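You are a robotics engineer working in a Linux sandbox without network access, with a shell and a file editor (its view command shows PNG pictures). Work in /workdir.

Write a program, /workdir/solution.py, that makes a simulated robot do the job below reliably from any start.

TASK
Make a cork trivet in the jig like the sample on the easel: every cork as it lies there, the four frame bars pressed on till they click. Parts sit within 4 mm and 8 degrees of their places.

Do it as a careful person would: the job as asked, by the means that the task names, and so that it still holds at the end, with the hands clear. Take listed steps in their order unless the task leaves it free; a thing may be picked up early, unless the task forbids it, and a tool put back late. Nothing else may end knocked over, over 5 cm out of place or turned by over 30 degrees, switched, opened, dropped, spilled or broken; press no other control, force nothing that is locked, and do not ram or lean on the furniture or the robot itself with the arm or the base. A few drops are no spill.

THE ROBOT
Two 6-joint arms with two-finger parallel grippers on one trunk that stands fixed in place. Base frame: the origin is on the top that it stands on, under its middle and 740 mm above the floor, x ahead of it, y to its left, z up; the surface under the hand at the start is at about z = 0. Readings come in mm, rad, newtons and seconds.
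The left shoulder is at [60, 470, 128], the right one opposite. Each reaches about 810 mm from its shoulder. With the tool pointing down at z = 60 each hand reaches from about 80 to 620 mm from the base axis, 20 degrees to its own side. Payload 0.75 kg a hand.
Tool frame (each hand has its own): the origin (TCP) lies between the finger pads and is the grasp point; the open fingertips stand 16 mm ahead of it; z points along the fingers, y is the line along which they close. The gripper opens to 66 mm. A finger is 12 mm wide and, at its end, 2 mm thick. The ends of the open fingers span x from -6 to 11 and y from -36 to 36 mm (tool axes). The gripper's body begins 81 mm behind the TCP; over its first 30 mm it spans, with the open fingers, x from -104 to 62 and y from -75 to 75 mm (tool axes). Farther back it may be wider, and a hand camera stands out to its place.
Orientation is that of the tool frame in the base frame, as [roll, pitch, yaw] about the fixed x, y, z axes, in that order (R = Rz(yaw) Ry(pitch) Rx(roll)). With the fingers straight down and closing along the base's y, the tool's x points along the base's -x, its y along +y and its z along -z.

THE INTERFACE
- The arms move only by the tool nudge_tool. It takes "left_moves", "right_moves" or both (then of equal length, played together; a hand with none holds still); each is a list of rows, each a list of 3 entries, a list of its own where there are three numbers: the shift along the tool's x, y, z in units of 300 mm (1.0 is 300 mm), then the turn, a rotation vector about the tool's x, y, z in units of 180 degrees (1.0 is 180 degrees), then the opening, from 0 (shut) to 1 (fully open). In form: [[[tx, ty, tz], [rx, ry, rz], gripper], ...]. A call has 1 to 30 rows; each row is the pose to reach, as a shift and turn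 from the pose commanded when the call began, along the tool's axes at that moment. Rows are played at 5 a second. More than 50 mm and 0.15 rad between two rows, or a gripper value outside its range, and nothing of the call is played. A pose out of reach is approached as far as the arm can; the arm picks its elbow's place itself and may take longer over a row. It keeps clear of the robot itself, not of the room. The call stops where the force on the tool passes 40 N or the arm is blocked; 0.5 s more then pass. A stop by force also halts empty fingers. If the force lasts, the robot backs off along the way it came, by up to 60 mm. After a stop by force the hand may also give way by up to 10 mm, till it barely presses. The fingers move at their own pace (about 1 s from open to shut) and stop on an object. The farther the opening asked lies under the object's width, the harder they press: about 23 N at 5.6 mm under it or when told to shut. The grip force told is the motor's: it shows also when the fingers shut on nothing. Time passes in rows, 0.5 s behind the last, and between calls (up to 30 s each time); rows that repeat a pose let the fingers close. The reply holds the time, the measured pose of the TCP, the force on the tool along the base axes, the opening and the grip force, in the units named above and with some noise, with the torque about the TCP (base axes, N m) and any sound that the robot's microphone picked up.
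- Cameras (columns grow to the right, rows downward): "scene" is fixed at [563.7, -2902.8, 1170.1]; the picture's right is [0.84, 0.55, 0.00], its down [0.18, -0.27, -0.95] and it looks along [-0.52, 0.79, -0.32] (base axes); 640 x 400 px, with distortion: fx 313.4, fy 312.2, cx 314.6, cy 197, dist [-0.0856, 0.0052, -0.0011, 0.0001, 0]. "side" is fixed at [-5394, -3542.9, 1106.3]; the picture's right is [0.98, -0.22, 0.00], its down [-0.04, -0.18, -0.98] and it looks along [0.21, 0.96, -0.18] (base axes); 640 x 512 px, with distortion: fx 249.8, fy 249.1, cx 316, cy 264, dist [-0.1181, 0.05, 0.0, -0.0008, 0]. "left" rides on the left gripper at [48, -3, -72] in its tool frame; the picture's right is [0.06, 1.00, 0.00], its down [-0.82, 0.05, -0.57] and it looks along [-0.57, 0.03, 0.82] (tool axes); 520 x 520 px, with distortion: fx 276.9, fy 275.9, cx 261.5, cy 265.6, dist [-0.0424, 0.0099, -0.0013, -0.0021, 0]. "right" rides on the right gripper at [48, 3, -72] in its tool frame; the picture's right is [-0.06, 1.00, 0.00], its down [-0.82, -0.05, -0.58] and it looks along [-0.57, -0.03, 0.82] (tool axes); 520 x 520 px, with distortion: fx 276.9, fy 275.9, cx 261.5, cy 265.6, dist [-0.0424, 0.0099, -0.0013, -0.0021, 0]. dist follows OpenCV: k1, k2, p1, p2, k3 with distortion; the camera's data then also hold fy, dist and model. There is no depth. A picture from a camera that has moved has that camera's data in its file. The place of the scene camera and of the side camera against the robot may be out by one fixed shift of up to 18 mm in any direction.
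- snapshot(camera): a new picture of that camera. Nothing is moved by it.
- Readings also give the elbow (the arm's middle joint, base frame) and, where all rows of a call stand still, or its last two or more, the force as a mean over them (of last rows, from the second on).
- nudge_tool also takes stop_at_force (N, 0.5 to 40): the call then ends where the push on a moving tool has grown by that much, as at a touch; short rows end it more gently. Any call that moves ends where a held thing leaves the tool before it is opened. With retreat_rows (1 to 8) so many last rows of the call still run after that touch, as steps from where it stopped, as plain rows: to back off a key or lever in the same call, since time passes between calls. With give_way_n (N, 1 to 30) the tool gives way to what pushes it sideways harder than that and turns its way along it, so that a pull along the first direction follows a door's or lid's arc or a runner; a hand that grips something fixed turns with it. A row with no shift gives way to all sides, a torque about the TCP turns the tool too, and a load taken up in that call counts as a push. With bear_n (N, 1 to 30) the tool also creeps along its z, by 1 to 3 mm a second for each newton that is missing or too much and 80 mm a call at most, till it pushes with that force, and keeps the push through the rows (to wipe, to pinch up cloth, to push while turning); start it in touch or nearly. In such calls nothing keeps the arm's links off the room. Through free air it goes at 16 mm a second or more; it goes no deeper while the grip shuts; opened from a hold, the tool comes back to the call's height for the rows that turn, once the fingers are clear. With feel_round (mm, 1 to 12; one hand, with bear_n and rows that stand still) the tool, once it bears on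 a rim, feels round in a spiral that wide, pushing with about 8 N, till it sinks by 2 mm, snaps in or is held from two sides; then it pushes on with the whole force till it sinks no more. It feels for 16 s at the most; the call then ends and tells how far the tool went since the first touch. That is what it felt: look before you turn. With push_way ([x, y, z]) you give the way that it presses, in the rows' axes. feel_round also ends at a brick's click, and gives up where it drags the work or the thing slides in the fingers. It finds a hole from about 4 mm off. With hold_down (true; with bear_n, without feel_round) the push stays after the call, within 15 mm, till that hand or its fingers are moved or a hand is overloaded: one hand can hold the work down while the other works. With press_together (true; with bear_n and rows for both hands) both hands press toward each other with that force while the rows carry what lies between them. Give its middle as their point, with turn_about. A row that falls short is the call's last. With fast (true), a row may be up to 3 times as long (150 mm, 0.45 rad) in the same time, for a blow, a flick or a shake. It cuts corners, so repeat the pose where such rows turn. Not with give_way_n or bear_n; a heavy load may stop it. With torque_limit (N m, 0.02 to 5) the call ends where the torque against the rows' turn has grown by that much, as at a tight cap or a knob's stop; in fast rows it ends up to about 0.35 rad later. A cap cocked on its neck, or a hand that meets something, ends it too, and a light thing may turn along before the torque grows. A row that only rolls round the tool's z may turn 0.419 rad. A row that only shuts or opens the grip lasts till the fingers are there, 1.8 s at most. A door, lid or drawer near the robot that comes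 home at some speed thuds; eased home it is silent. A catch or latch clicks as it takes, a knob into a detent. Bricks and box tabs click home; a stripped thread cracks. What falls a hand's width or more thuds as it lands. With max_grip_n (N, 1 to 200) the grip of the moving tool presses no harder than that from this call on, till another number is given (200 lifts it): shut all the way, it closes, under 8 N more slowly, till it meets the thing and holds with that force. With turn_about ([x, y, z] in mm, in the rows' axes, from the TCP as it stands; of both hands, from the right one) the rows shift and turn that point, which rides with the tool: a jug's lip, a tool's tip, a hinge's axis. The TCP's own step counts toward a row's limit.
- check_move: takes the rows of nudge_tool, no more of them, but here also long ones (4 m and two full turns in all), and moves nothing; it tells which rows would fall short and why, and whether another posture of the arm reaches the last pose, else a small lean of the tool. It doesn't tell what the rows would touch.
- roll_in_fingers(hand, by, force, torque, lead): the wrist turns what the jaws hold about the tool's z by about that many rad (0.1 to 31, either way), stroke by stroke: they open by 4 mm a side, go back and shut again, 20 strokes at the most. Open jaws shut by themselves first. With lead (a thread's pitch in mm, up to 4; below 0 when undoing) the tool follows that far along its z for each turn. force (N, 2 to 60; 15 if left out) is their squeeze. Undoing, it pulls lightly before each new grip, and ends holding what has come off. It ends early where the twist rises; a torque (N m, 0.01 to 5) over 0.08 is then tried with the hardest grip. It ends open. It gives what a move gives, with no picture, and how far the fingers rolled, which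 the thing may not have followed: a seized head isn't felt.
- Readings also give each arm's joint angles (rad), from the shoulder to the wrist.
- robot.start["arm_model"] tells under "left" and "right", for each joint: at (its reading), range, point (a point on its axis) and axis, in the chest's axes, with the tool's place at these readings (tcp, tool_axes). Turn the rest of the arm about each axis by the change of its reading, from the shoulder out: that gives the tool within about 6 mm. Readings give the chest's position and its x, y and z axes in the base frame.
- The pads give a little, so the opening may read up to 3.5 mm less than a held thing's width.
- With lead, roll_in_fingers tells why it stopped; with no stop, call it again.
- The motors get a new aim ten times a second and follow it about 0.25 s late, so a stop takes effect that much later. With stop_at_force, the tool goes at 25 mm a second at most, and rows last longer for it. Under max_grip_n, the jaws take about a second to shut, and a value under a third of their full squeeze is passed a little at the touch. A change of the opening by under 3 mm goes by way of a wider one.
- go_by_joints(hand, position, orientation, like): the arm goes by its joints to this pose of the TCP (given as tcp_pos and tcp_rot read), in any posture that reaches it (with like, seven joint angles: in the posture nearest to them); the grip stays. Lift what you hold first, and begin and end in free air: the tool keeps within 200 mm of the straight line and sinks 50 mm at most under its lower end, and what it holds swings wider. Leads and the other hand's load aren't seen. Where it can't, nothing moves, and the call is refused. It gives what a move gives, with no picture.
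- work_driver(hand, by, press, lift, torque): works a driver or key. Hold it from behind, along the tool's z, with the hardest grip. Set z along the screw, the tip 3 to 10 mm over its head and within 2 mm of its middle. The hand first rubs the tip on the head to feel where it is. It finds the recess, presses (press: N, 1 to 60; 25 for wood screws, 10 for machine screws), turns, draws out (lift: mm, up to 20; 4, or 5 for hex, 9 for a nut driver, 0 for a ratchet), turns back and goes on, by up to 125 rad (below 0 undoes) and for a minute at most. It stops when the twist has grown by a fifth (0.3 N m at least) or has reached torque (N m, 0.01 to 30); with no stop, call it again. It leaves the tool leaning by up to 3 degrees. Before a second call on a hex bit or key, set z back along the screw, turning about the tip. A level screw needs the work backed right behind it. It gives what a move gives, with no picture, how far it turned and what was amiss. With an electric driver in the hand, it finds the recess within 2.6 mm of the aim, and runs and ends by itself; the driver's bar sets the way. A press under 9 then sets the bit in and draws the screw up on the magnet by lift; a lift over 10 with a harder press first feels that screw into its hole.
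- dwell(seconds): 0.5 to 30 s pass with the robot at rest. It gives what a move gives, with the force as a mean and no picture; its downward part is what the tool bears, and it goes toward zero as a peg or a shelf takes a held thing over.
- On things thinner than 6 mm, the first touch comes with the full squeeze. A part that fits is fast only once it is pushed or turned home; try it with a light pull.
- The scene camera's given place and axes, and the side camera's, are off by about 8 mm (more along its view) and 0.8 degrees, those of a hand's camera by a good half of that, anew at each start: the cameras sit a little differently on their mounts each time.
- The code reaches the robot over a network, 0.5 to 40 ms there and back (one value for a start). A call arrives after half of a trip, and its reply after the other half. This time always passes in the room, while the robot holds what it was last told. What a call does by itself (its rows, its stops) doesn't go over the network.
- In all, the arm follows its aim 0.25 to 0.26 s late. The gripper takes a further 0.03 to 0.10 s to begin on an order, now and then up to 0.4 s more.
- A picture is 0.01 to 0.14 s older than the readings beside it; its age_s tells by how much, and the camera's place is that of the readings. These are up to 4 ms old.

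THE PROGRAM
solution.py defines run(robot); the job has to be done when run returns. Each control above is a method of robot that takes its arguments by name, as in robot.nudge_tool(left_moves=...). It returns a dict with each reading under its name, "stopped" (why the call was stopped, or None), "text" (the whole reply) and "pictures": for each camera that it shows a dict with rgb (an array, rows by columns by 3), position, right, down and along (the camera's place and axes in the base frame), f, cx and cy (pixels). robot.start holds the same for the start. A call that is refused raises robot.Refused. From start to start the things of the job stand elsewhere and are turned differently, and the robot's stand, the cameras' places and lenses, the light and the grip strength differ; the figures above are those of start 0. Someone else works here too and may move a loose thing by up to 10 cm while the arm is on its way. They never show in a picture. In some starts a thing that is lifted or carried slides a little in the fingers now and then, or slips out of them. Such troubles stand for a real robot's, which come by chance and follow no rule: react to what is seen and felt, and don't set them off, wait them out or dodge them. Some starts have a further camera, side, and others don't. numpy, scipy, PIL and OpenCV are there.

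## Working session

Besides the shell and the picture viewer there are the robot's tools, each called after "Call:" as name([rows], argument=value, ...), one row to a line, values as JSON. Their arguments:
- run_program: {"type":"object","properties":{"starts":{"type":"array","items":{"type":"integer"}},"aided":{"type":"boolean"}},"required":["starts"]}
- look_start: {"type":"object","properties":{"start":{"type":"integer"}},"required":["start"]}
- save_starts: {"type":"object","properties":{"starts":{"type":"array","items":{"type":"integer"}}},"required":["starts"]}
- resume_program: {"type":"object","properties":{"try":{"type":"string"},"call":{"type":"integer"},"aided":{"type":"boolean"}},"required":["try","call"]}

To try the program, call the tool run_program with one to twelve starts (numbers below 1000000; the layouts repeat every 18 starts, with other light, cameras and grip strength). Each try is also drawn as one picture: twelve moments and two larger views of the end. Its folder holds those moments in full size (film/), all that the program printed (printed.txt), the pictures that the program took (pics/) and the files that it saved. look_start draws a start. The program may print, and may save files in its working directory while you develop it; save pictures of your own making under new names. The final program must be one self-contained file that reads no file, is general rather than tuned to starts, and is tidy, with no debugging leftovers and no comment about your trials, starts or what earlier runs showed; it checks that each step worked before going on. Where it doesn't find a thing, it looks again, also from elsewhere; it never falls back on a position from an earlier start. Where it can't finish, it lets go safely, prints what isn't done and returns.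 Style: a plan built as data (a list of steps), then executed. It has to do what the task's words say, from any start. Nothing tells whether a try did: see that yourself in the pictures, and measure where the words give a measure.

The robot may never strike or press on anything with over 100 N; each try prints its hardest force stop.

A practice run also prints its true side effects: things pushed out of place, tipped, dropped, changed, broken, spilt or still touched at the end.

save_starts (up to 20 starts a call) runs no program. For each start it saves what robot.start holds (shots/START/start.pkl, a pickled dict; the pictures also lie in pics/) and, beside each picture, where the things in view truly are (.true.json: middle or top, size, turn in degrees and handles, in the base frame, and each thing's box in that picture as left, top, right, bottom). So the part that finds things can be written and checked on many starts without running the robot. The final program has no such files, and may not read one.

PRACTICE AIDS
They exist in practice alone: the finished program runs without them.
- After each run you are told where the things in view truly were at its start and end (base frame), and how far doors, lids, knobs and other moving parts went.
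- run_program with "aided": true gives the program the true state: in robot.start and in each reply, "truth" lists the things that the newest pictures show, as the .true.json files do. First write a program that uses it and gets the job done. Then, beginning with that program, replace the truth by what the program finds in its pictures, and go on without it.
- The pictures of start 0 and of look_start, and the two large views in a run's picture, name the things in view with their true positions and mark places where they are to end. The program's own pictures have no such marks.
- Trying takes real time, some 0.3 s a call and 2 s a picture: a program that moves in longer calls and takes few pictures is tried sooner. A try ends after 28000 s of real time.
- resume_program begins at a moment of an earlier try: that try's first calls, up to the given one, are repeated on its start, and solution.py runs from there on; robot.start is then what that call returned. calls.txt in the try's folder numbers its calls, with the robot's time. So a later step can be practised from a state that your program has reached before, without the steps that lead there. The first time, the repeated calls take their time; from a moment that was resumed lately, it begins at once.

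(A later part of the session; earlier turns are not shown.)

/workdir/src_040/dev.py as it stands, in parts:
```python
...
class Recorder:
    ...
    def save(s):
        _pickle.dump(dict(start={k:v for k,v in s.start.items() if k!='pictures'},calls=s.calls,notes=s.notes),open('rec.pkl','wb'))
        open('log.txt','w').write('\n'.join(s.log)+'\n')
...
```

View /workdir/v/a.png

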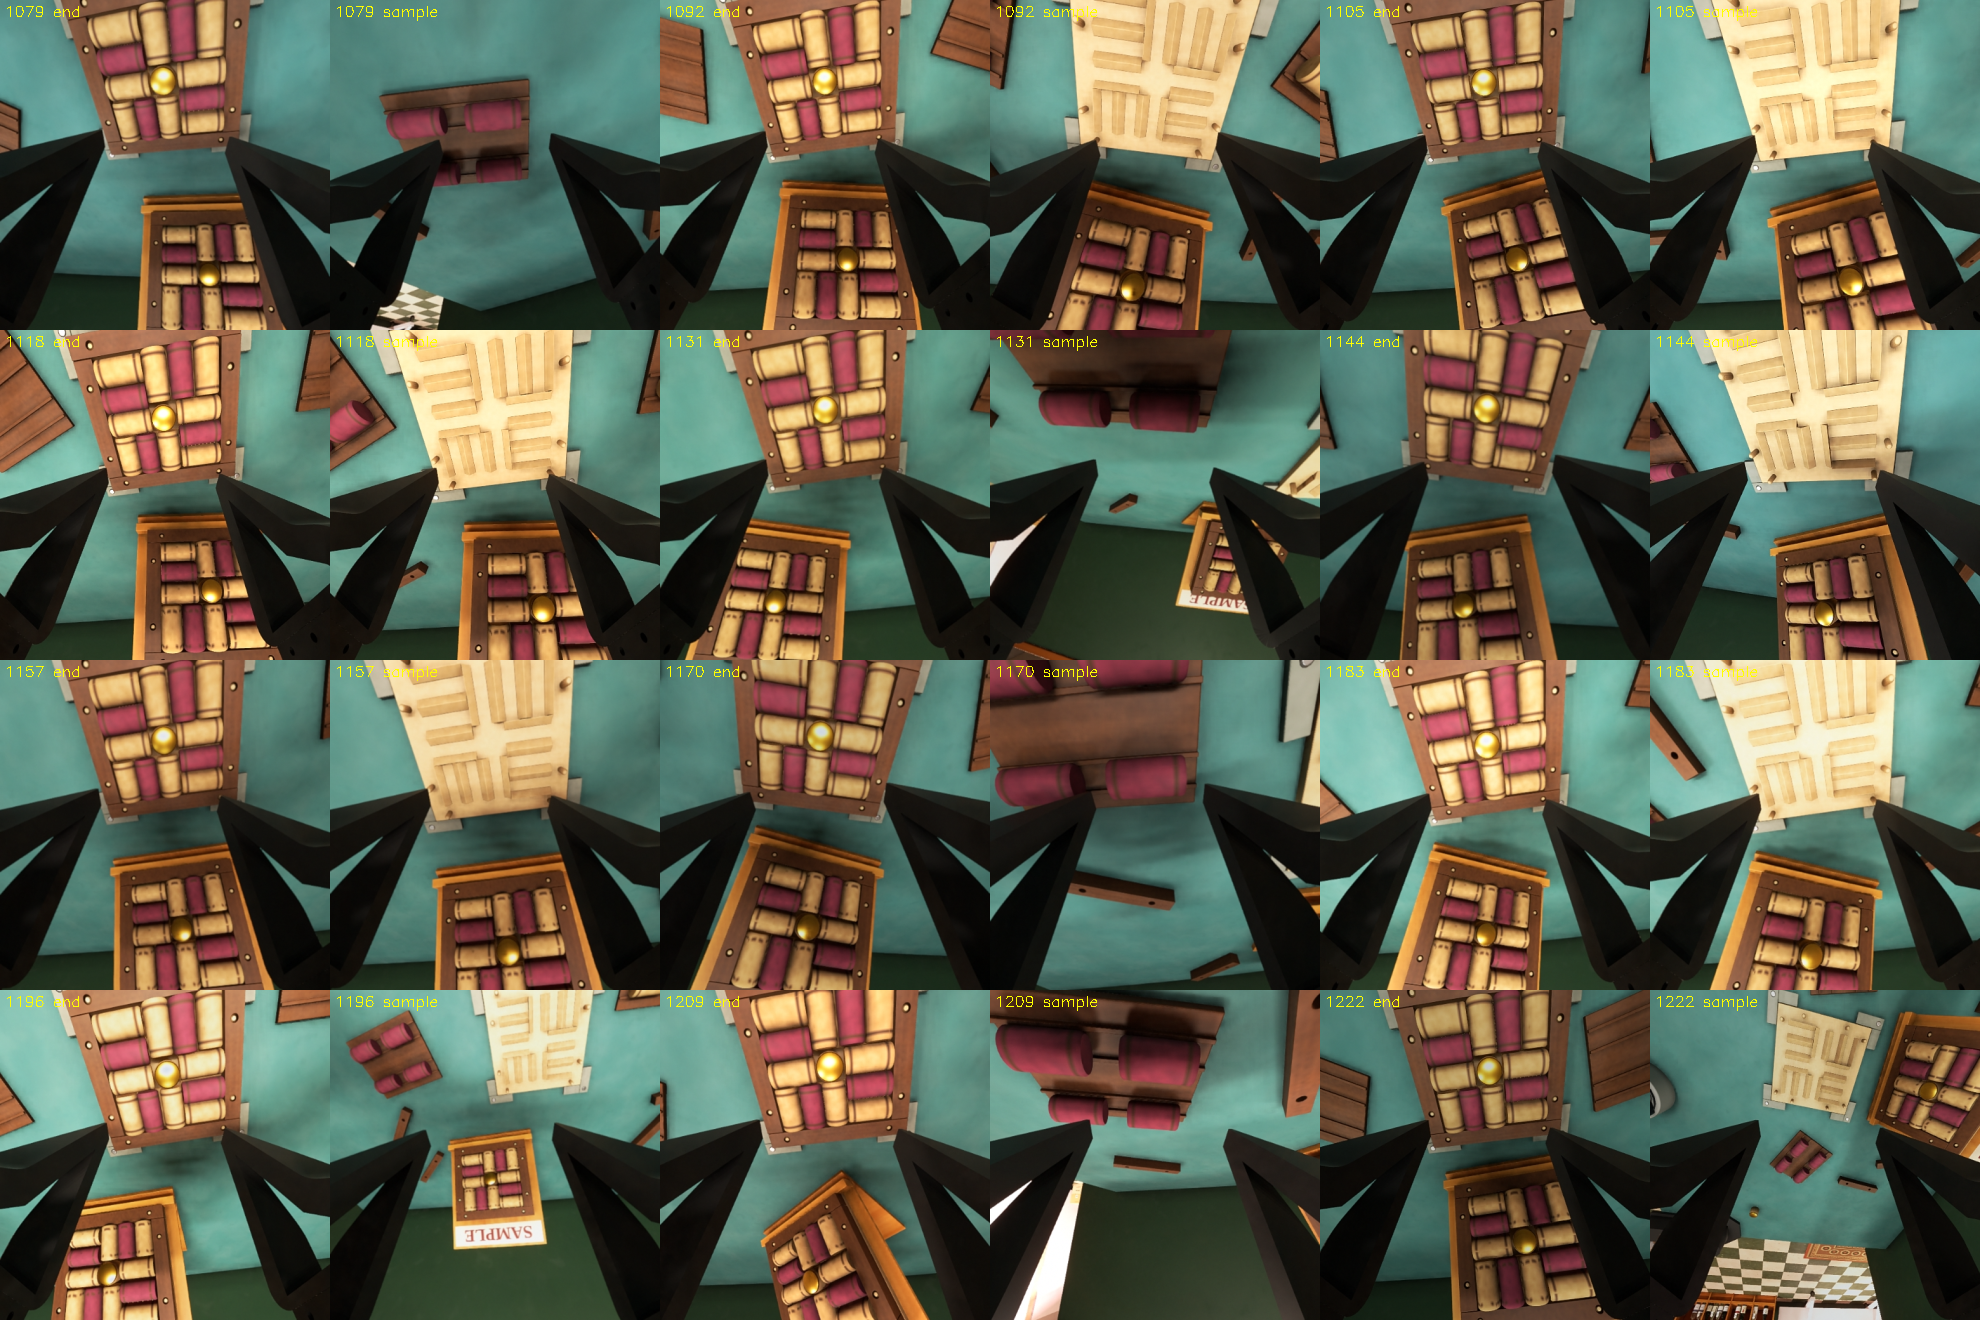

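```bash
cd /workdir; sed -n 1,32p solution.py; grep -nE "#" solution.py | grep -v -- "-----" | cut -c1-150; grep -nE "open\(|\.save|imwrite|\.load\(" solution.py; python -m pyflakes solution.py 2>&1 | head -5
```

```text
"""Make a cork trivet in the jig like the sample on the easel.

Each arm first calibrates itself by looking at the board and at its own fingers. The hand
cameras then find the parts and read the sample, a plan is drawn up as a list of steps, and
each step is carried out and checked by sight. Lengths are in mm and angles in rad; poses
are 4 x 4 matrices.
"""
import itertools
from contextlib import suppress
from dataclasses import dataclass
from functools import cache, cached_property, partial

import cv2
import numpy as np
from scipy.optimize import least_squares
from scipy.spatial.transform import Rotation


class Trouble(Exception):
    """Something did not go as it should."""


# ---------------------------------------------------------------------------- geometry

def shift(x=0.0, y=0.0, z=0.0):
    pose = np.eye(4)
    pose[:3, 3] = x, y, z
    return pose


def turn(x=0.0, y=0.0, z=0.0):
    pose = np.eye(4)
84:JOINT_LOW = np.array([-2.9, -1.7, 0.68, -1.4, 0.25, -2.95])   # the elbow keeps off full stretch
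87:TIPS = shift(3.4, 0, 16)                # the point between the fingertips, in the tool frame
88:DOWN = turn(y=np.pi)                    # fingers down, closing along y
93:# Expected size of an arm's errors: six joint zeros, the sag of three joints, the camera mount.
95:SHOULDER_BAND_SLOPE = np.array([-57e-6, 30e-6])     # sag and friction grow with each mm of reach
112:        self.load = None                # the part held, with its pose in the fingertips' frame
113:        self.clicks = 0                 # catches heard to take, less those heard to come undone
115:        # To move, a joint needs its command to lead it by band[0] +- band[1].
499:        if eye @ quarter[:3, 0] > BOARD_HALF:           # from outside, the foot of the side shows
650:# The rail, the camera, its bracket and the wrist.
658:# How far the wrist may be drawn in, raised and swung aside on its way; the lowest and shortest first.
683:        self.easel = None               # its pose on the table, under the sample's middle
684:        # Walls, by direction and distance. Until seen, they may stand right beside the arms.
773:LIKELY = 0.55                           # the score above which a part is believed
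774:# The corks' places on the board, quarter by quarter from the outer to the inner groove.
775:# A cork's axis is the y of its frame, and here it points out to the frame bar; so does a bar's y.
786:    score: float = 1.0                  # how well the pictures bear it out
787:    astray: bool = False                # whether it has fallen and may lie aslant or on other things
995:                score = min(score, LIKELY)      # its length is not certain
1005:BLUR = 0.0014                           # a little under half a pixel, as an angle
1140:    if pose is not None and load.kind in BARS:      # if the holes show where they did, the bar has not slid
1288:# A bar is held near its top and off its middle, where a cork's round side leaves room for a finger.
1290:TIPPING = 0.83                          # leant this far, a bar that lay on its side falls flat
1291:AWKWARD, CRAMPED = 2.0, 20.0            # efforts: one that is worth a detour, and one for a last resort
1300:    grip: np.ndarray                    # the fingertips' pose on the part as it lies
1301:    held: np.ndarray                    # the part's pose in the fingers once they are shut
1355:        self.failures = []              # the arms and poses at which something went wrong
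1372:        hand = raised(hand, max(0, HALF_SIZE[part.kind][2] - part.place[2]))    # the arm's errors can make it seem sunk
1471:MOST_TRIES, MOST_TROUBLES = 5, 20       # for one step, and for the whole job
1472:LOWEST_FINGERTIP = 17.5                 # any lower, a finger can catch behind a groove's end wall
1473:ON_PEGS = 12.5                          # a bar that gets nearer than this to its seat has the pegs in its holes
1474:ON_ITS_SIDE = 15.7                      # a bar that feels narrower than this is held by its top and bottom
1484:    after: "Step" = None                # a step without which this one makes no sense
1487:    jut: float = 0.0                    # how far its cork was last seen to stick out of the groove
1531:        self.loose = []                 # the parts last seen lying about
1534:        self.active = None              # the arm at work; the other one is parked
1535:        self.table = None               # the table's least and greatest x and y
1537:        self.sweep = []                 # places that a search may still look at
1538:        self.mishaps = []               # where the hand was when something went wrong
1539:        self.fumbled = set()            # the kinds of part of which one may have fallen
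1540:        self.letdowns = []              # parts that a close look did not bear out, in this try of a step
1736:        if doubtful and not any(part.astray for part in self.loose):      # a stray part may hide others
1918:        if arm.load.kind in CORKS:      # a little out from the groove's end wall
1942:            arm.slide(beside(-18, 42), 10)      # from here the bar does not hide the board's rim
1984:        if not sits and step.kind in BARS:      # a push levels a bar that is cocked on its pegs
python3.13: No module named pyflakes
```

Call:
run_program(starts=[1235,1248,1261,1274,1287,1300])

```text
start 1235: the program ran to its end; ended at 734 s after 490 calls; force stops 0; side effects: none; picture: runs/042_start1235/film.png
truly, at the start (base frame, mm): pale cork middle [236.0, 113.0, 18.0], turned -8.0 degrees; red cork middle [342.0, -320.0, 18.0], turned 4.0 degrees; pale cork middle [244.0, 176.0, 18.0], turned -8.0 degrees; pale cork middle [253.0, 240.0, 18.0], turned -8.0 degrees; red cork middle [337.0, -256.0, 18.0], turned 4.0 degrees; pale cork middle [262.0, 303.0, 18.0], turned -8.0 degrees; red cork middle [286.0, -324.0, 18.0], turned 4.0 degrees; red cork middle [281.0, -260.0, 18.0], turned 4.0 degrees; pale cork middle [206.0, 311.0, 18.0], turned -8.0 degrees; gold capped cork middle [613.0, -315.0, 14.0], turned 61.0 degrees; long frame bar middle [405.0, 261.0, 8.0], turned -103.0 degrees; long frame bar middle [469.0, 278.0, 8.0], turned 90.0 degrees; short frame bar middle [403.0, -404.0, 8.0], turned -9.0 degrees; short frame bar middle [541.0, -242.0, 8.0], turned -14.0 degrees; trivet board middle [320.0, -50.0, 12.0], turned -90.0 degrees; cork rest middle [312.0, -290.0, 5.0], turned -86.0 degrees
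truly, at the end (base frame, mm): pale cork middle [367.0, -14.0, 20.0], turned 0.0 degrees; red cork middle [358.0, -74.0, 20.0], turned -90.0 degrees; pale cork middle [274.0, -88.0, 20.0], turned -1.0 degrees; pale cork middle [319.0, -14.0, 20.0], turned -180.0 degrees; red cork middle [343.0, -14.0, 20.0], turned 0.0 degrees; pale cork middle [323.0, -87.0, 20.0], turned -180.0 degrees; pale cork middle [284.0, -4.0, 20.0], turned 90.0 degrees; red cork middle [298.0, -87.0, 20.0], turned -1.0 degrees; pale cork middle [358.0, -97.0, 20.0], turned -90.0 degrees; pale cork middle [284.0, -52.0, 20.0], turned -89.0 degrees; red cork middle [284.0, -28.0, 20.0], turned 91.0 degrees; pale cork middle [358.0, -49.0, 20.0], turned -90.0 degrees; gold capped cork middle [321.0, -50.0, 22.0], turned 76.0 degrees; long frame bar middle [390.0, -51.0, 16.0], turned -90.0 degrees; long frame bar middle [252.0, -50.0, 16.0], turned -90.0 degrees; short frame bar middle [321.0, -119.0, 16.0], turned 90.0 degrees
The trivet is finished.

start 1248: the program ran to its end; ended at 683 s after 466 calls; force stops 0; side effects: none; picture: runs/042_start1248/film.png
truly, at the start (base frame, mm): pale cork middle [290.0, 230.0, 18.0], turned -24.0 degrees; red cork middle [398.0, -236.0, 18.0], turned 3.0 degrees; pale cork middle [317.0, 289.0, 18.0], turned -24.0 degrees; pale cork middle [343.0, 347.0, 18.0], turned -24.0 degrees; red cork middle [394.0, -172.0, 18.0], turned 3.0 degrees; pale cork middle [369.0, 405.0, 18.0], turned -24.0 degrees; pale cork middle [239.0, 253.0, 18.0], turned -24.0 degrees; red cork middle [342.0, -239.0, 18.0], turned 3.0 degrees; pale cork middle [266.0, 312.0, 18.0], turned -24.0 degrees; pale cork middle [292.0, 370.0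, 18.0], turned -24.0 degrees; red cork middle [338.0, -176.0, 18.0], turned 3.0 degrees; pale cork middle [318.0, 428.0, 18.0], turned -24.0 degrees; gold capped cork middle [450.0, -386.0, 14.0], turned -95.0 degrees; long frame bar middle [529.0, 404.0, 8.0], turned -109.0 degrees; long frame bar middle [547.0, 242.0, 8.0], turned -2.0 degrees; short frame bar middle [362.0, -95.0, 8.0], turned 110.0 degrees
truly, at the end (base frame, mm): pale cork middle [368.0, 86.0, 20.0], turned 0.0 degrees; red cork middle [358.0, 27.0, 20.0], turned 90.0 degrees; pale cork middle [274.0, 13.0, 20.0], turned 180.0 degrees; pale cork middle [320.0, 85.0, 20.0], turned -180.0 degrees; red cork middle [284.0, 72.0, 20.0], turned 91.0 degrees; pale cork middle [322.0, 13.0, 20.0], turned 0.0 degrees; pale cork middle [284.0, 96.0, 20.0], turned 90.0 degrees; red cork middle [298.0, 13.0, 20.0], turned 180.0 degrees; pale cork middle [358.0, 2.0, 20.0], turned -90.0 degrees; pale cork middle [285.0, 47.0, 20.0], turned -89.0 degrees; red cork middle [344.0, 86.0, 20.0], turned -180.0 degrees; pale cork middle [358.0, 50.0, 20.0], turned 90.0 degrees; gold capped cork middle [320.0, 50.0, 22.0], turned 131.0 degrees; long frame bar middle [252.0, 49.0, 16.0], turned -90.0 degrees; long frame bar middle [390.0, 49.0, 16.0], turned -90.0 degrees; short frame bar middle [321.0, 118.0, 16.0], turned -90.0 degrees
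The trivet is finished.

start 1261: the program ran to its end; ended at 659 s after 453 calls; force stops 0; side effects: none; picture: runs/042_start1261/film.png
truly, at the start (base frame, mm): pale cork middle [358.0, 248.0, 18.0], turned 2.0 degrees; red cork middle [253.0, -172.0, 18.0], turned 40.0 degrees; pale cork middle [356.0, 312.0, 18.0], turned 2.0 degrees; pale cork middle [354.0, 376.0, 18.0], turned 2.0 degrees; pale cork middle [351.0, 440.0, 18.0], turned 2.0 degrees; pale cork middle [302.0, 246.0, 18.0], turned 2.0 degrees; pale cork middle [300.0, 310.0, 18.0], turned 2.0 degrees; pale cork middle [298.0, 374.0, 18.0], turned 2.0 degrees; pale cork middle [295.0, 438.0, 18.0], turned 2.0 degrees; long frame bar middle [513.0, 277.0, 8.0], turned 55.0 degrees; short frame bar middle [424.0, -141.0, 8.0], turned -66.0 degrees; short frame bar middle [584.0, -179.0, 8.0], turned 147.0 degrees; sample trivet middle [504.0, 81.0, 98.0], turned -87.0 degrees; trivet board middle [270.0, 50.0, 12.0], turned -90.0 degrees; cork rest middle [211.0, -164.0, 5.0], turned -50.0 degrees; cork rest middle [327.0, 343.0, 5.0], turned -88.0 degrees
truly, at the end (base frame, mm): pale cork middle [234.0, 96.0, 20.0], turned 89.0 degrees; red cork middle [248.0, 13.0, 20.0], turned 1.0 degrees; pale cork middle [308.0, 2.0, 20.0], turned 90.0 degrees; pale cork middle [234.0, 47.0, 20.0], turned -91.0 degrees; red cork middle [294.0, 86.0, 20.0], turned 0.0 degrees; pale cork middle [308.0, 51.0, 20.0], turned 90.0 degrees; pale cork middle [317.0, 86.0, 20.0], turned 180.0 degrees; red cork middle [308.0, 27.0, 20.0], turned 90.0 degrees; pale cork middle [224.0, 13.0, 20.0], turned 0.0 degrees; pale cork middle [268.0, 85.0, 20.0], turned 1.0 degrees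; red cork middle [234.0, 72.0, 20.0], turned 89.0 degrees; pale cork middle [273.0, 14.0, 20.0], turned 180.0 degrees; gold capped cork middle [272.0, 50.0, 22.0], turned 76.0 degrees; long frame bar middle [339.0, 49.0, 16.0], turned 90.0 degrees; long frame bar middle [202.0, 49.0, 16.0], turned 90.0 degrees; short frame bar middle [270.0, 118.0, 16.0], turned 89.0 degrees
The trivet is finished.

start 1274: the program ran to its end; ended at 632 s after 436 calls; force stops 0; side effects: none; picture: runs/042_start1274/film.png
truly, at the start (base frame, mm): pale cork middle [345.0, 151.0, 18.0], turned 4.0 degrees; red cork middle [243.0, -284.0, 18.0], turned -16.0 degrees; pale cork middle [341.0, 215.0, 18.0], turned 4.0 degrees; pale cork middle [336.0, 279.0, 18.0], turned 4.0 degrees; red cork middle [261.0, -222.0, 18.0], turned -16.0 degrees; pale cork middle [332.0, 343.0, 18.0], turned 4.0 degrees; pale cork middle [290.0, 147.0, 18.0], turned 4.0 degrees; red cork middle [189.0, -268.0, 18.0], turned -16.0 degrees; pale cork middle [285.0, 211.0, 18.0], turned 4.0 degrees; pale cork middle [281.0, 275.0, 18.0], turned 4.0 degrees; red cork middle [207.0, -207.0, 18.0], turned -16.0 degrees; pale cork middle [276.0, 339.0, 18.0], turned 4.0 degrees; gold capped cork middle [369.0, -161.0, 14.0], turned -42.0 degrees; long frame bar middle [413.0, 225.0, 8.0], turned -86.0 degrees; long frame bar middle [622.0, 214.0, 8.0], turned 136.0 degrees; short frame bar middle [399.0, -413.0, 8.0], turned -39.0 degrees
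truly, at the end (base frame, mm): pale cork middle [368.0, 36.0, 20.0], turned 0.0 degrees; red cork middle [299.0, -37.0, 20.0], turned -180.0 degrees; pale cork middle [358.0, -48.0, 20.0], turned -91.0 degrees; pale cork middle [284.0, -2.0, 20.0], turned -90.0 degrees; red cork middle [344.0, 37.0, 20.0], turned 0.0 degrees; pale cork middle [323.0, -37.0, 20.0], turned 0.0 degrees; pale cork middle [284.0, 46.0, 20.0], turned 90.0 degrees; red cork middle [358.0, -23.0, 20.0], turned -90.0 degrees; pale cork middle [274.0, -37.0, 20.0], turned 0.0 degrees; pale cork middle [319.0, 37.0, 20.0], turned 0.0 degrees; red cork middle [284.0, 21.0, 20.0], turned 90.0 degrees; pale cork middle [358.0, 0.0, 20.0], turned -90.0 degrees; gold capped cork middle [321.0, 1.0, 22.0], turned -55.0 degrees; long frame bar middle [390.0, -1.0, 16.0], turned -90.0 degrees; long frame bar middle [252.0, -1.0, 16.0], turned -90.0 degrees; short frame bar middle [321.0, -70.0, 16.0], turned 90.0 degrees
The trivet is finished.

start 1287: the program ran to its end; ended at 813 s after 534 calls; force stops 0; side effects: none; picture: runs/042_start1287/film.png
truly, at the start (base frame, mm): pale cork middle [242.0, 219.0, 18.0], turned -16.0 degrees; red cork middle [312.0, -214.0, 18.0], turned -9.0 degrees; pale cork middle [259.0, 281.0, 18.0], turned -16.0 degrees; pale cork middle [277.0, 342.0, 18.0], turned -16.0 degrees; red cork middle [322.0, -151.0, 18.0], turned -9.0 degrees; pale cork middle [294.0, 404.0, 18.0], turned -16.0 degrees; pale cork middle [188.0, 234.0, 18.0], turned -16.0 degrees; red cork middle [257.0, -205.0, 18.0], turned -9.0 degrees; pale cork middle [205.0, 296.0, 18.0], turned -16.0 degrees; pale cork middle [223.0, 358.0, 18.0], turned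 -16.0 degrees; red cork middle [267.0, -142.0, 18.0], turned -9.0 degrees; pale cork middle [241.0, 419.0, 18.0], turned -16.0 degrees; gold capped cork middle [465.0, -70.0, 14.0], turned 34.0 degrees; long frame bar middle [430.0, 329.0, 8.0], turned -85.0 degrees; long frame bar middle [569.0, 236.0, 8.0], turned 168.0 degrees; short frame bar middle [271.0, -427.0, 8.0], turned -102.0 degrees
truly, at the end (base frame, mm): pale cork middle [367.0, 86.0, 20.0], turned -180.0 degrees; red cork middle [358.0, 27.0, 20.0], turned 90.0 degrees; pale cork middle [274.0, 12.0, 20.0], turned 0.0 degrees; pale cork middle [319.0, 86.0, 20.0], turned 0.0 degrees; red cork middle [285.0, 72.0, 20.0], turned -90.0 degrees; pale cork middle [323.0, 12.0, 20.0], turned 0.0 degrees; pale cork middle [285.0, 97.0, 20.0], turned -90.0 degrees; red cork middle [299.0, 12.0, 20.0], turned 180.0 degrees; pale cork middle [358.0, 2.0, 20.0], turned -90.0 degrees; pale cork middle [285.0, 48.0, 20.0], turned -90.0 degrees; red cork middle [343.0, 86.0, 20.0], turned 0.0 degrees; pale cork middle [358.0, 51.0, 20.0], turned -90.0 degrees; gold capped cork middle [322.0, 51.0, 22.0], turned -9.0 degrees; long frame bar middle [252.0, 49.0, 16.0], turned 90.0 degrees; long frame bar middle [390.0, 49.0, 16.0], turned 90.0 degrees; short frame bar middle [321.0, -20.0, 16.0], turned -90.0 degrees
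The trivet is finished.

start 1300: the program ran to its end; ended at 740 s after 503 calls; force stops 0; side effects: none; picture: runs/042_start1300/film.png
truly, at the start (base frame, mm): pale cork middle [336.0, 251.0, 18.0], turned -5.0 degrees; red cork middle [393.0, -254.0, 18.0], turned -20.0 degrees; pale cork middle [342.0, 315.0, 18.0], turned -5.0 degrees; pale cork middle [348.0, 378.0, 18.0], turned -5.0 degrees; red cork middle [414.0, -194.0, 18.0], turned -20.0 degrees; pale cork middle [353.0, 442.0, 18.0], turned -5.0 degrees; pale cork middle [280.0, 256.0, 18.0], turned -5.0 degrees; red cork middle [340.0, -235.0, 18.0], turned -20.0 degrees; pale cork middle [286.0, 320.0, 18.0], turned -5.0 degrees; pale cork middle [292.0, 383.0, 18.0], turned -5.0 degrees; red cork middle [361.0, -175.0, 18.0], turned -20.0 degrees; pale cork middle [298.0, 447.0, 18.0], turned -5.0 degrees; long frame bar middle [157.0, 330.0, 8.0], turned -115.0 degrees; long frame bar middle [526.0, 364.0, 8.0], turned -96.0 degrees; short frame bar middle [439.0, -412.0, 8.0], turned -158.0 degrees; short frame bar middle [528.0, -276.0, 8.0], turned 132.0 degrees
truly, at the end (base frame, mm): pale cork middle [367.0, 86.0, 20.0], turned 0.0 degrees; red cork middle [358.0, 27.0, 20.0], turned 90.0 degrees; pale cork middle [358.0, 1.0, 20.0], turned 90.0 degrees; pale cork middle [319.0, 86.0, 20.0], turned -180.0 degrees; red cork middle [284.0, 72.0, 20.0], turned 90.0 degrees; pale cork middle [323.0, 12.0, 20.0], turned -180.0 degrees; pale cork middle [284.0, 96.0, 20.0], turned 90.0 degrees; red cork middle [298.0, 13.0, 20.0], turned -180.0 degrees; pale cork middle [274.0, 13.0, 20.0], turned 0.0 degrees; pale cork middle [284.0, 48.0, 20.0],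 turned 90.0 degrees; red cork middle [343.0, 86.0, 20.0], turned -180.0 degrees; pale cork middle [358.0, 51.0, 20.0], turned 90.0 degrees; gold capped cork middle [323.0, 48.0, 22.0], turned 22.0 degrees; long frame bar middle [252.0, 49.0, 16.0], turned -90.0 degrees; long frame bar middle [390.0, 49.0, 16.0], turned -90.0 degrees; short frame bar middle [321.0, -20.0, 16.0], turned 90.0 degrees
Trouble with setting the far bar on its pegs: the left arm fell short: stopped in row 8 (left hand): the held thing left the tool; the commanded pose is now the measured one.
The trivet is finished.
```

```bash
cd /workdir && cmp solution.py final_040.py && echo same && python3 -m py_compile solution.py && echo compiles && ls -d runs/04* && for d in runs/042_*; do echo "== $d"; ls $d; ls $d/pics | tail -4; tail -5 $d/printed.txt; done
```

```text
same
compiles
runs/040_start1079
runs/040_start1092
runs/040_start1105
runs/040_start1118
runs/040_start1131
runs/040_start1144
runs/041_start1157
runs/041_start1170
runs/041_start1183
runs/041_start1196
runs/041_start1209
runs/041_start1222
runs/042_start1235
runs/042_start1248
runs/042_start1261
runs/042_start1274
runs/042_start1287
runs/042_start1300
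== runs/042_start1235
calls.txt
film
film.png
pics
printed.txt
solution.py
533_right.json
533_right.png
536_right.json
536_right.png
The trivet is finished.
== runs/042_start1248
calls.txt
film
film.png
pics
printed.txt
solution.py
509_left.json
509_left.png
512_left.json
512_left.png
The trivet is finished.
== runs/042_start1261
calls.txt
film
film.png
pics
printed.txt
solution.py
494_left.json
494_left.png
497_left.json
497_left.png
The trivet is finished.
== runs/042_start1274
calls.txt
film
film.png
pics
printed.txt
solution.py
476_left.json
476_left.png
480_left.json
480_left.png
The trivet is finished.
== runs/042_start1287
calls.txt
film
film.png
pics
printed.txt
solution.py
579_left.json
579_left.png
582_left.json
582_left.png
The trivet is finished.
== runs/042_start1300
calls.txt
film
film.png
pics
printed.txt
solution.py
546_left.json
546_left.png
549_left.json
549_left.png
Trouble with setting the far bar on its pegs: the left arm fell short: stopped in row 8 (left hand): the held thing left the tool; the commanded pose is now the measured one.
The trivet is finished.
```

```bash
cd /workdir && python3 - <<'E'
from PIL import Image, ImageDraw
import glob
ds=sorted(glob.glob('runs/042_*'))
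W=520
sheet=Image.new('RGB',(W*3,W*2))
for i,d in enumerate(ds):
    p=sorted(glob.glob(d+'/pics/*.png'))[-1]
    im=Image.open(p).convert('RGB'); ImageDraw.Draw(im).text((5,5),d+' '+p.split('/')[-1],fill=(255,255,0))
    sheet.paste(im,((i%3)*W,(i//3)*W))
sheet.save('/tmp/last6.png')
for d in ds: print(d, sorted(glob.glob(d+'/film/*')), Image.open(d+'/film.png').size)
E
for d in runs/04[012]_*; do echo "== $d"; cmp $d/solution.py solution.py; cat $d/printed.txt; done
```

```text
runs/042_start1235 ['runs/042_start1235/film/00_0s.png', 'runs/042_start1235/film/01_27s.png', 'runs/042_start1235/film/02_71s.png', 'runs/042_start1235/film/03_104s.png', 'runs/042_start1235/film/04_133s.png', 'runs/042_start1235/film/05_168s.png', 'runs/042_start1235/film/06_236s.png', 'runs/042_start1235/film/07_301s.png', 'runs/042_start1235/film/08_373s.png', 'runs/042_start1235/film/09_464s.png', 'runs/042_start1235/film/10_647s.png', 'runs/042_start1235/film/11_734s.png'] (1280, 1000)
runs/042_start1248 ['runs/042_start1248/film/00_0s.png', 'runs/042_start1248/film/01_23s.png', 'runs/042_start1248/film/02_65s.png', 'runs/042_start1248/film/03_99s.png', 'runs/042_start1248/film/04_127s.png', 'runs/042_start1248/film/05_162s.png', 'runs/042_start1248/film/06_224s.png', 'runs/042_start1248/film/07_279s.png', 'runs/042_start1248/film/08_347s.png', 'runs/042_start1248/film/09_433s.png', 'runs/042_start1248/film/10_597s.png', 'runs/042_start1248/film/11_683s.png'] (1280, 1000)
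runs/042_start1261 ['runs/042_start1261/film/00_0s.png', 'runs/042_start1261/film/01_27s.png', 'runs/042_start1261/film/02_65s.png', 'runs/042_start1261/film/03_97s.png', 'runs/042_start1261/film/04_123s.png', 'runs/042_start1261/film/05_155s.png', 'runs/042_start1261/film/06_212s.png', 'runs/042_start1261/film/07_266s.png', 'runs/042_start1261/film/08_330s.png', 'runs/042_start1261/film/09_414s.png', 'runs/042_start1261/film/10_542s.png', 'runs/042_start1261/film/11_659s.png'] (1280, 1000)
runs/042_start1274 ['runs/042_start1274/film/00_0s.png', 'runs/042_start1274/film/01_23s.png', 'runs/042_start1274/film/02_56s.png', 'runs/042_start1274/film/03_93s.png', 'runs/042_start1274/film/04_125s.png', 'runs/042_start1274/film/05_158s.png', 'runs/042_start1274/film/06_208s.png', 'runs/042_start1274/film/07_262s.png', 'runs/042_start1274/film/08_325s.png', 'runs/042_start1274/film/09_404s.png', 'runs/042_start1274/film/10_529s.png', 'runs/042_start1274/film/11_632s.png'] (1280, 1000)
runs/042_start1287 ['runs/042_start1287/film/00_0s.png', 'runs/042_start1287/film/01_24s.png', 'runs/042_start1287/film/02_66s.png', 'runs/042_start1287/film/03_102s.png', 'runs/042_start1287/film/04_152s.png', 'runs/042_start1287/film/05_197s.png', 'runs/042_start1287/film/06_273s.png', 'runs/042_start1287/film/07_339s.png', 'runs/042_start1287/film/08_468s.png', 'runs/042_start1287/film/09_576s.png', 'runs/042_start1287/film/10_748s.png', 'runs/042_start1287/film/11_813s.png'] (1280, 1000)
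runs/042_start1300 ['runs/042_start1300/film/00_0s.png', 'runs/042_start1300/film/01_24s.png', 'runs/042_start1300/film/02_68s.png', 'runs/042_start1300/film/03_99s.png', 'runs/042_start1300/film/04_132s.png', 'runs/042_start1300/film/05_168s.png', 'runs/042_start1300/film/06_235s.png', 'runs/042_start1300/film/07_294s.png', 'runs/042_start1300/film/08_368s.png', 'runs/042_start1300/film/09_456s.png', 'runs/042_start1300/film/10_635s.png', 'runs/042_start1300/film/11_740s.png'] (1280, 1000)
== runs/040_start1079
Trouble with setting the right bar on its pegs: the part is not where it was.
The trivet is finished.
== runs/040_start1092
The trivet is finished.
== runs/040_start1105
The trivet is finished.
== runs/040_start1118
The trivet is finished.
== runs/040_start1131
Trouble with setting the far bar on its pegs: the left arm fell short: stopped in row 9 (left hand): the held thing left the tool; the commanded pose is now the measured one.
The trivet is finished.
== runs/040_start1144
The trivet is finished.
== runs/041_start1157
The trivet is finished.
== runs/041_start1170
The trivet is finished.
== runs/041_start1183
The trivet is finished.
== runs/041_start1196
The trivet is finished.
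== runs/041_start1209
The trivet is finished.
== runs/041_start1222
The trivet is finished.
== runs/042_start1235
The trivet is finished.
== runs/042_start1248
The trivet is finished.
== runs/042_start1261
The trivet is finished.
== runs/042_start1274
The trivet is finished.
== runs/042_start1287
The trivet is finished.
== runs/042_start1300
Trouble with setting the far bar on its pegs: the left arm fell short: stopped in row 8 (left hand): the held thing left the tool; the commanded pose is now the measured one.
The trivet is finished.
```

View /tmp/last6.png

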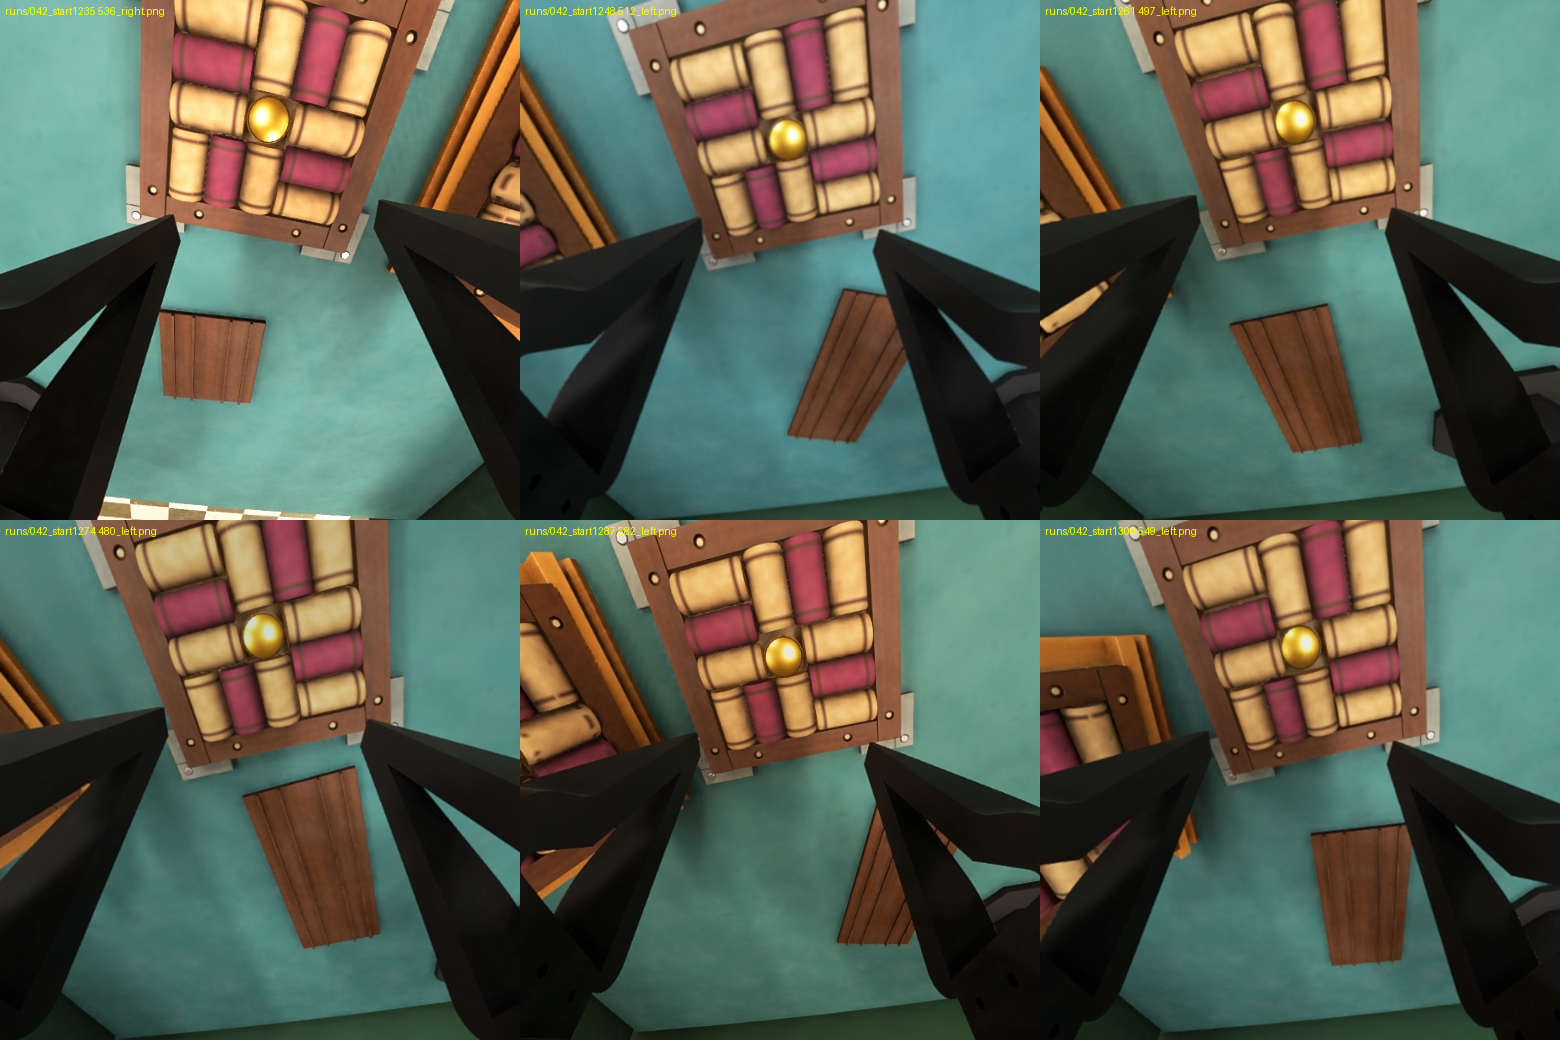

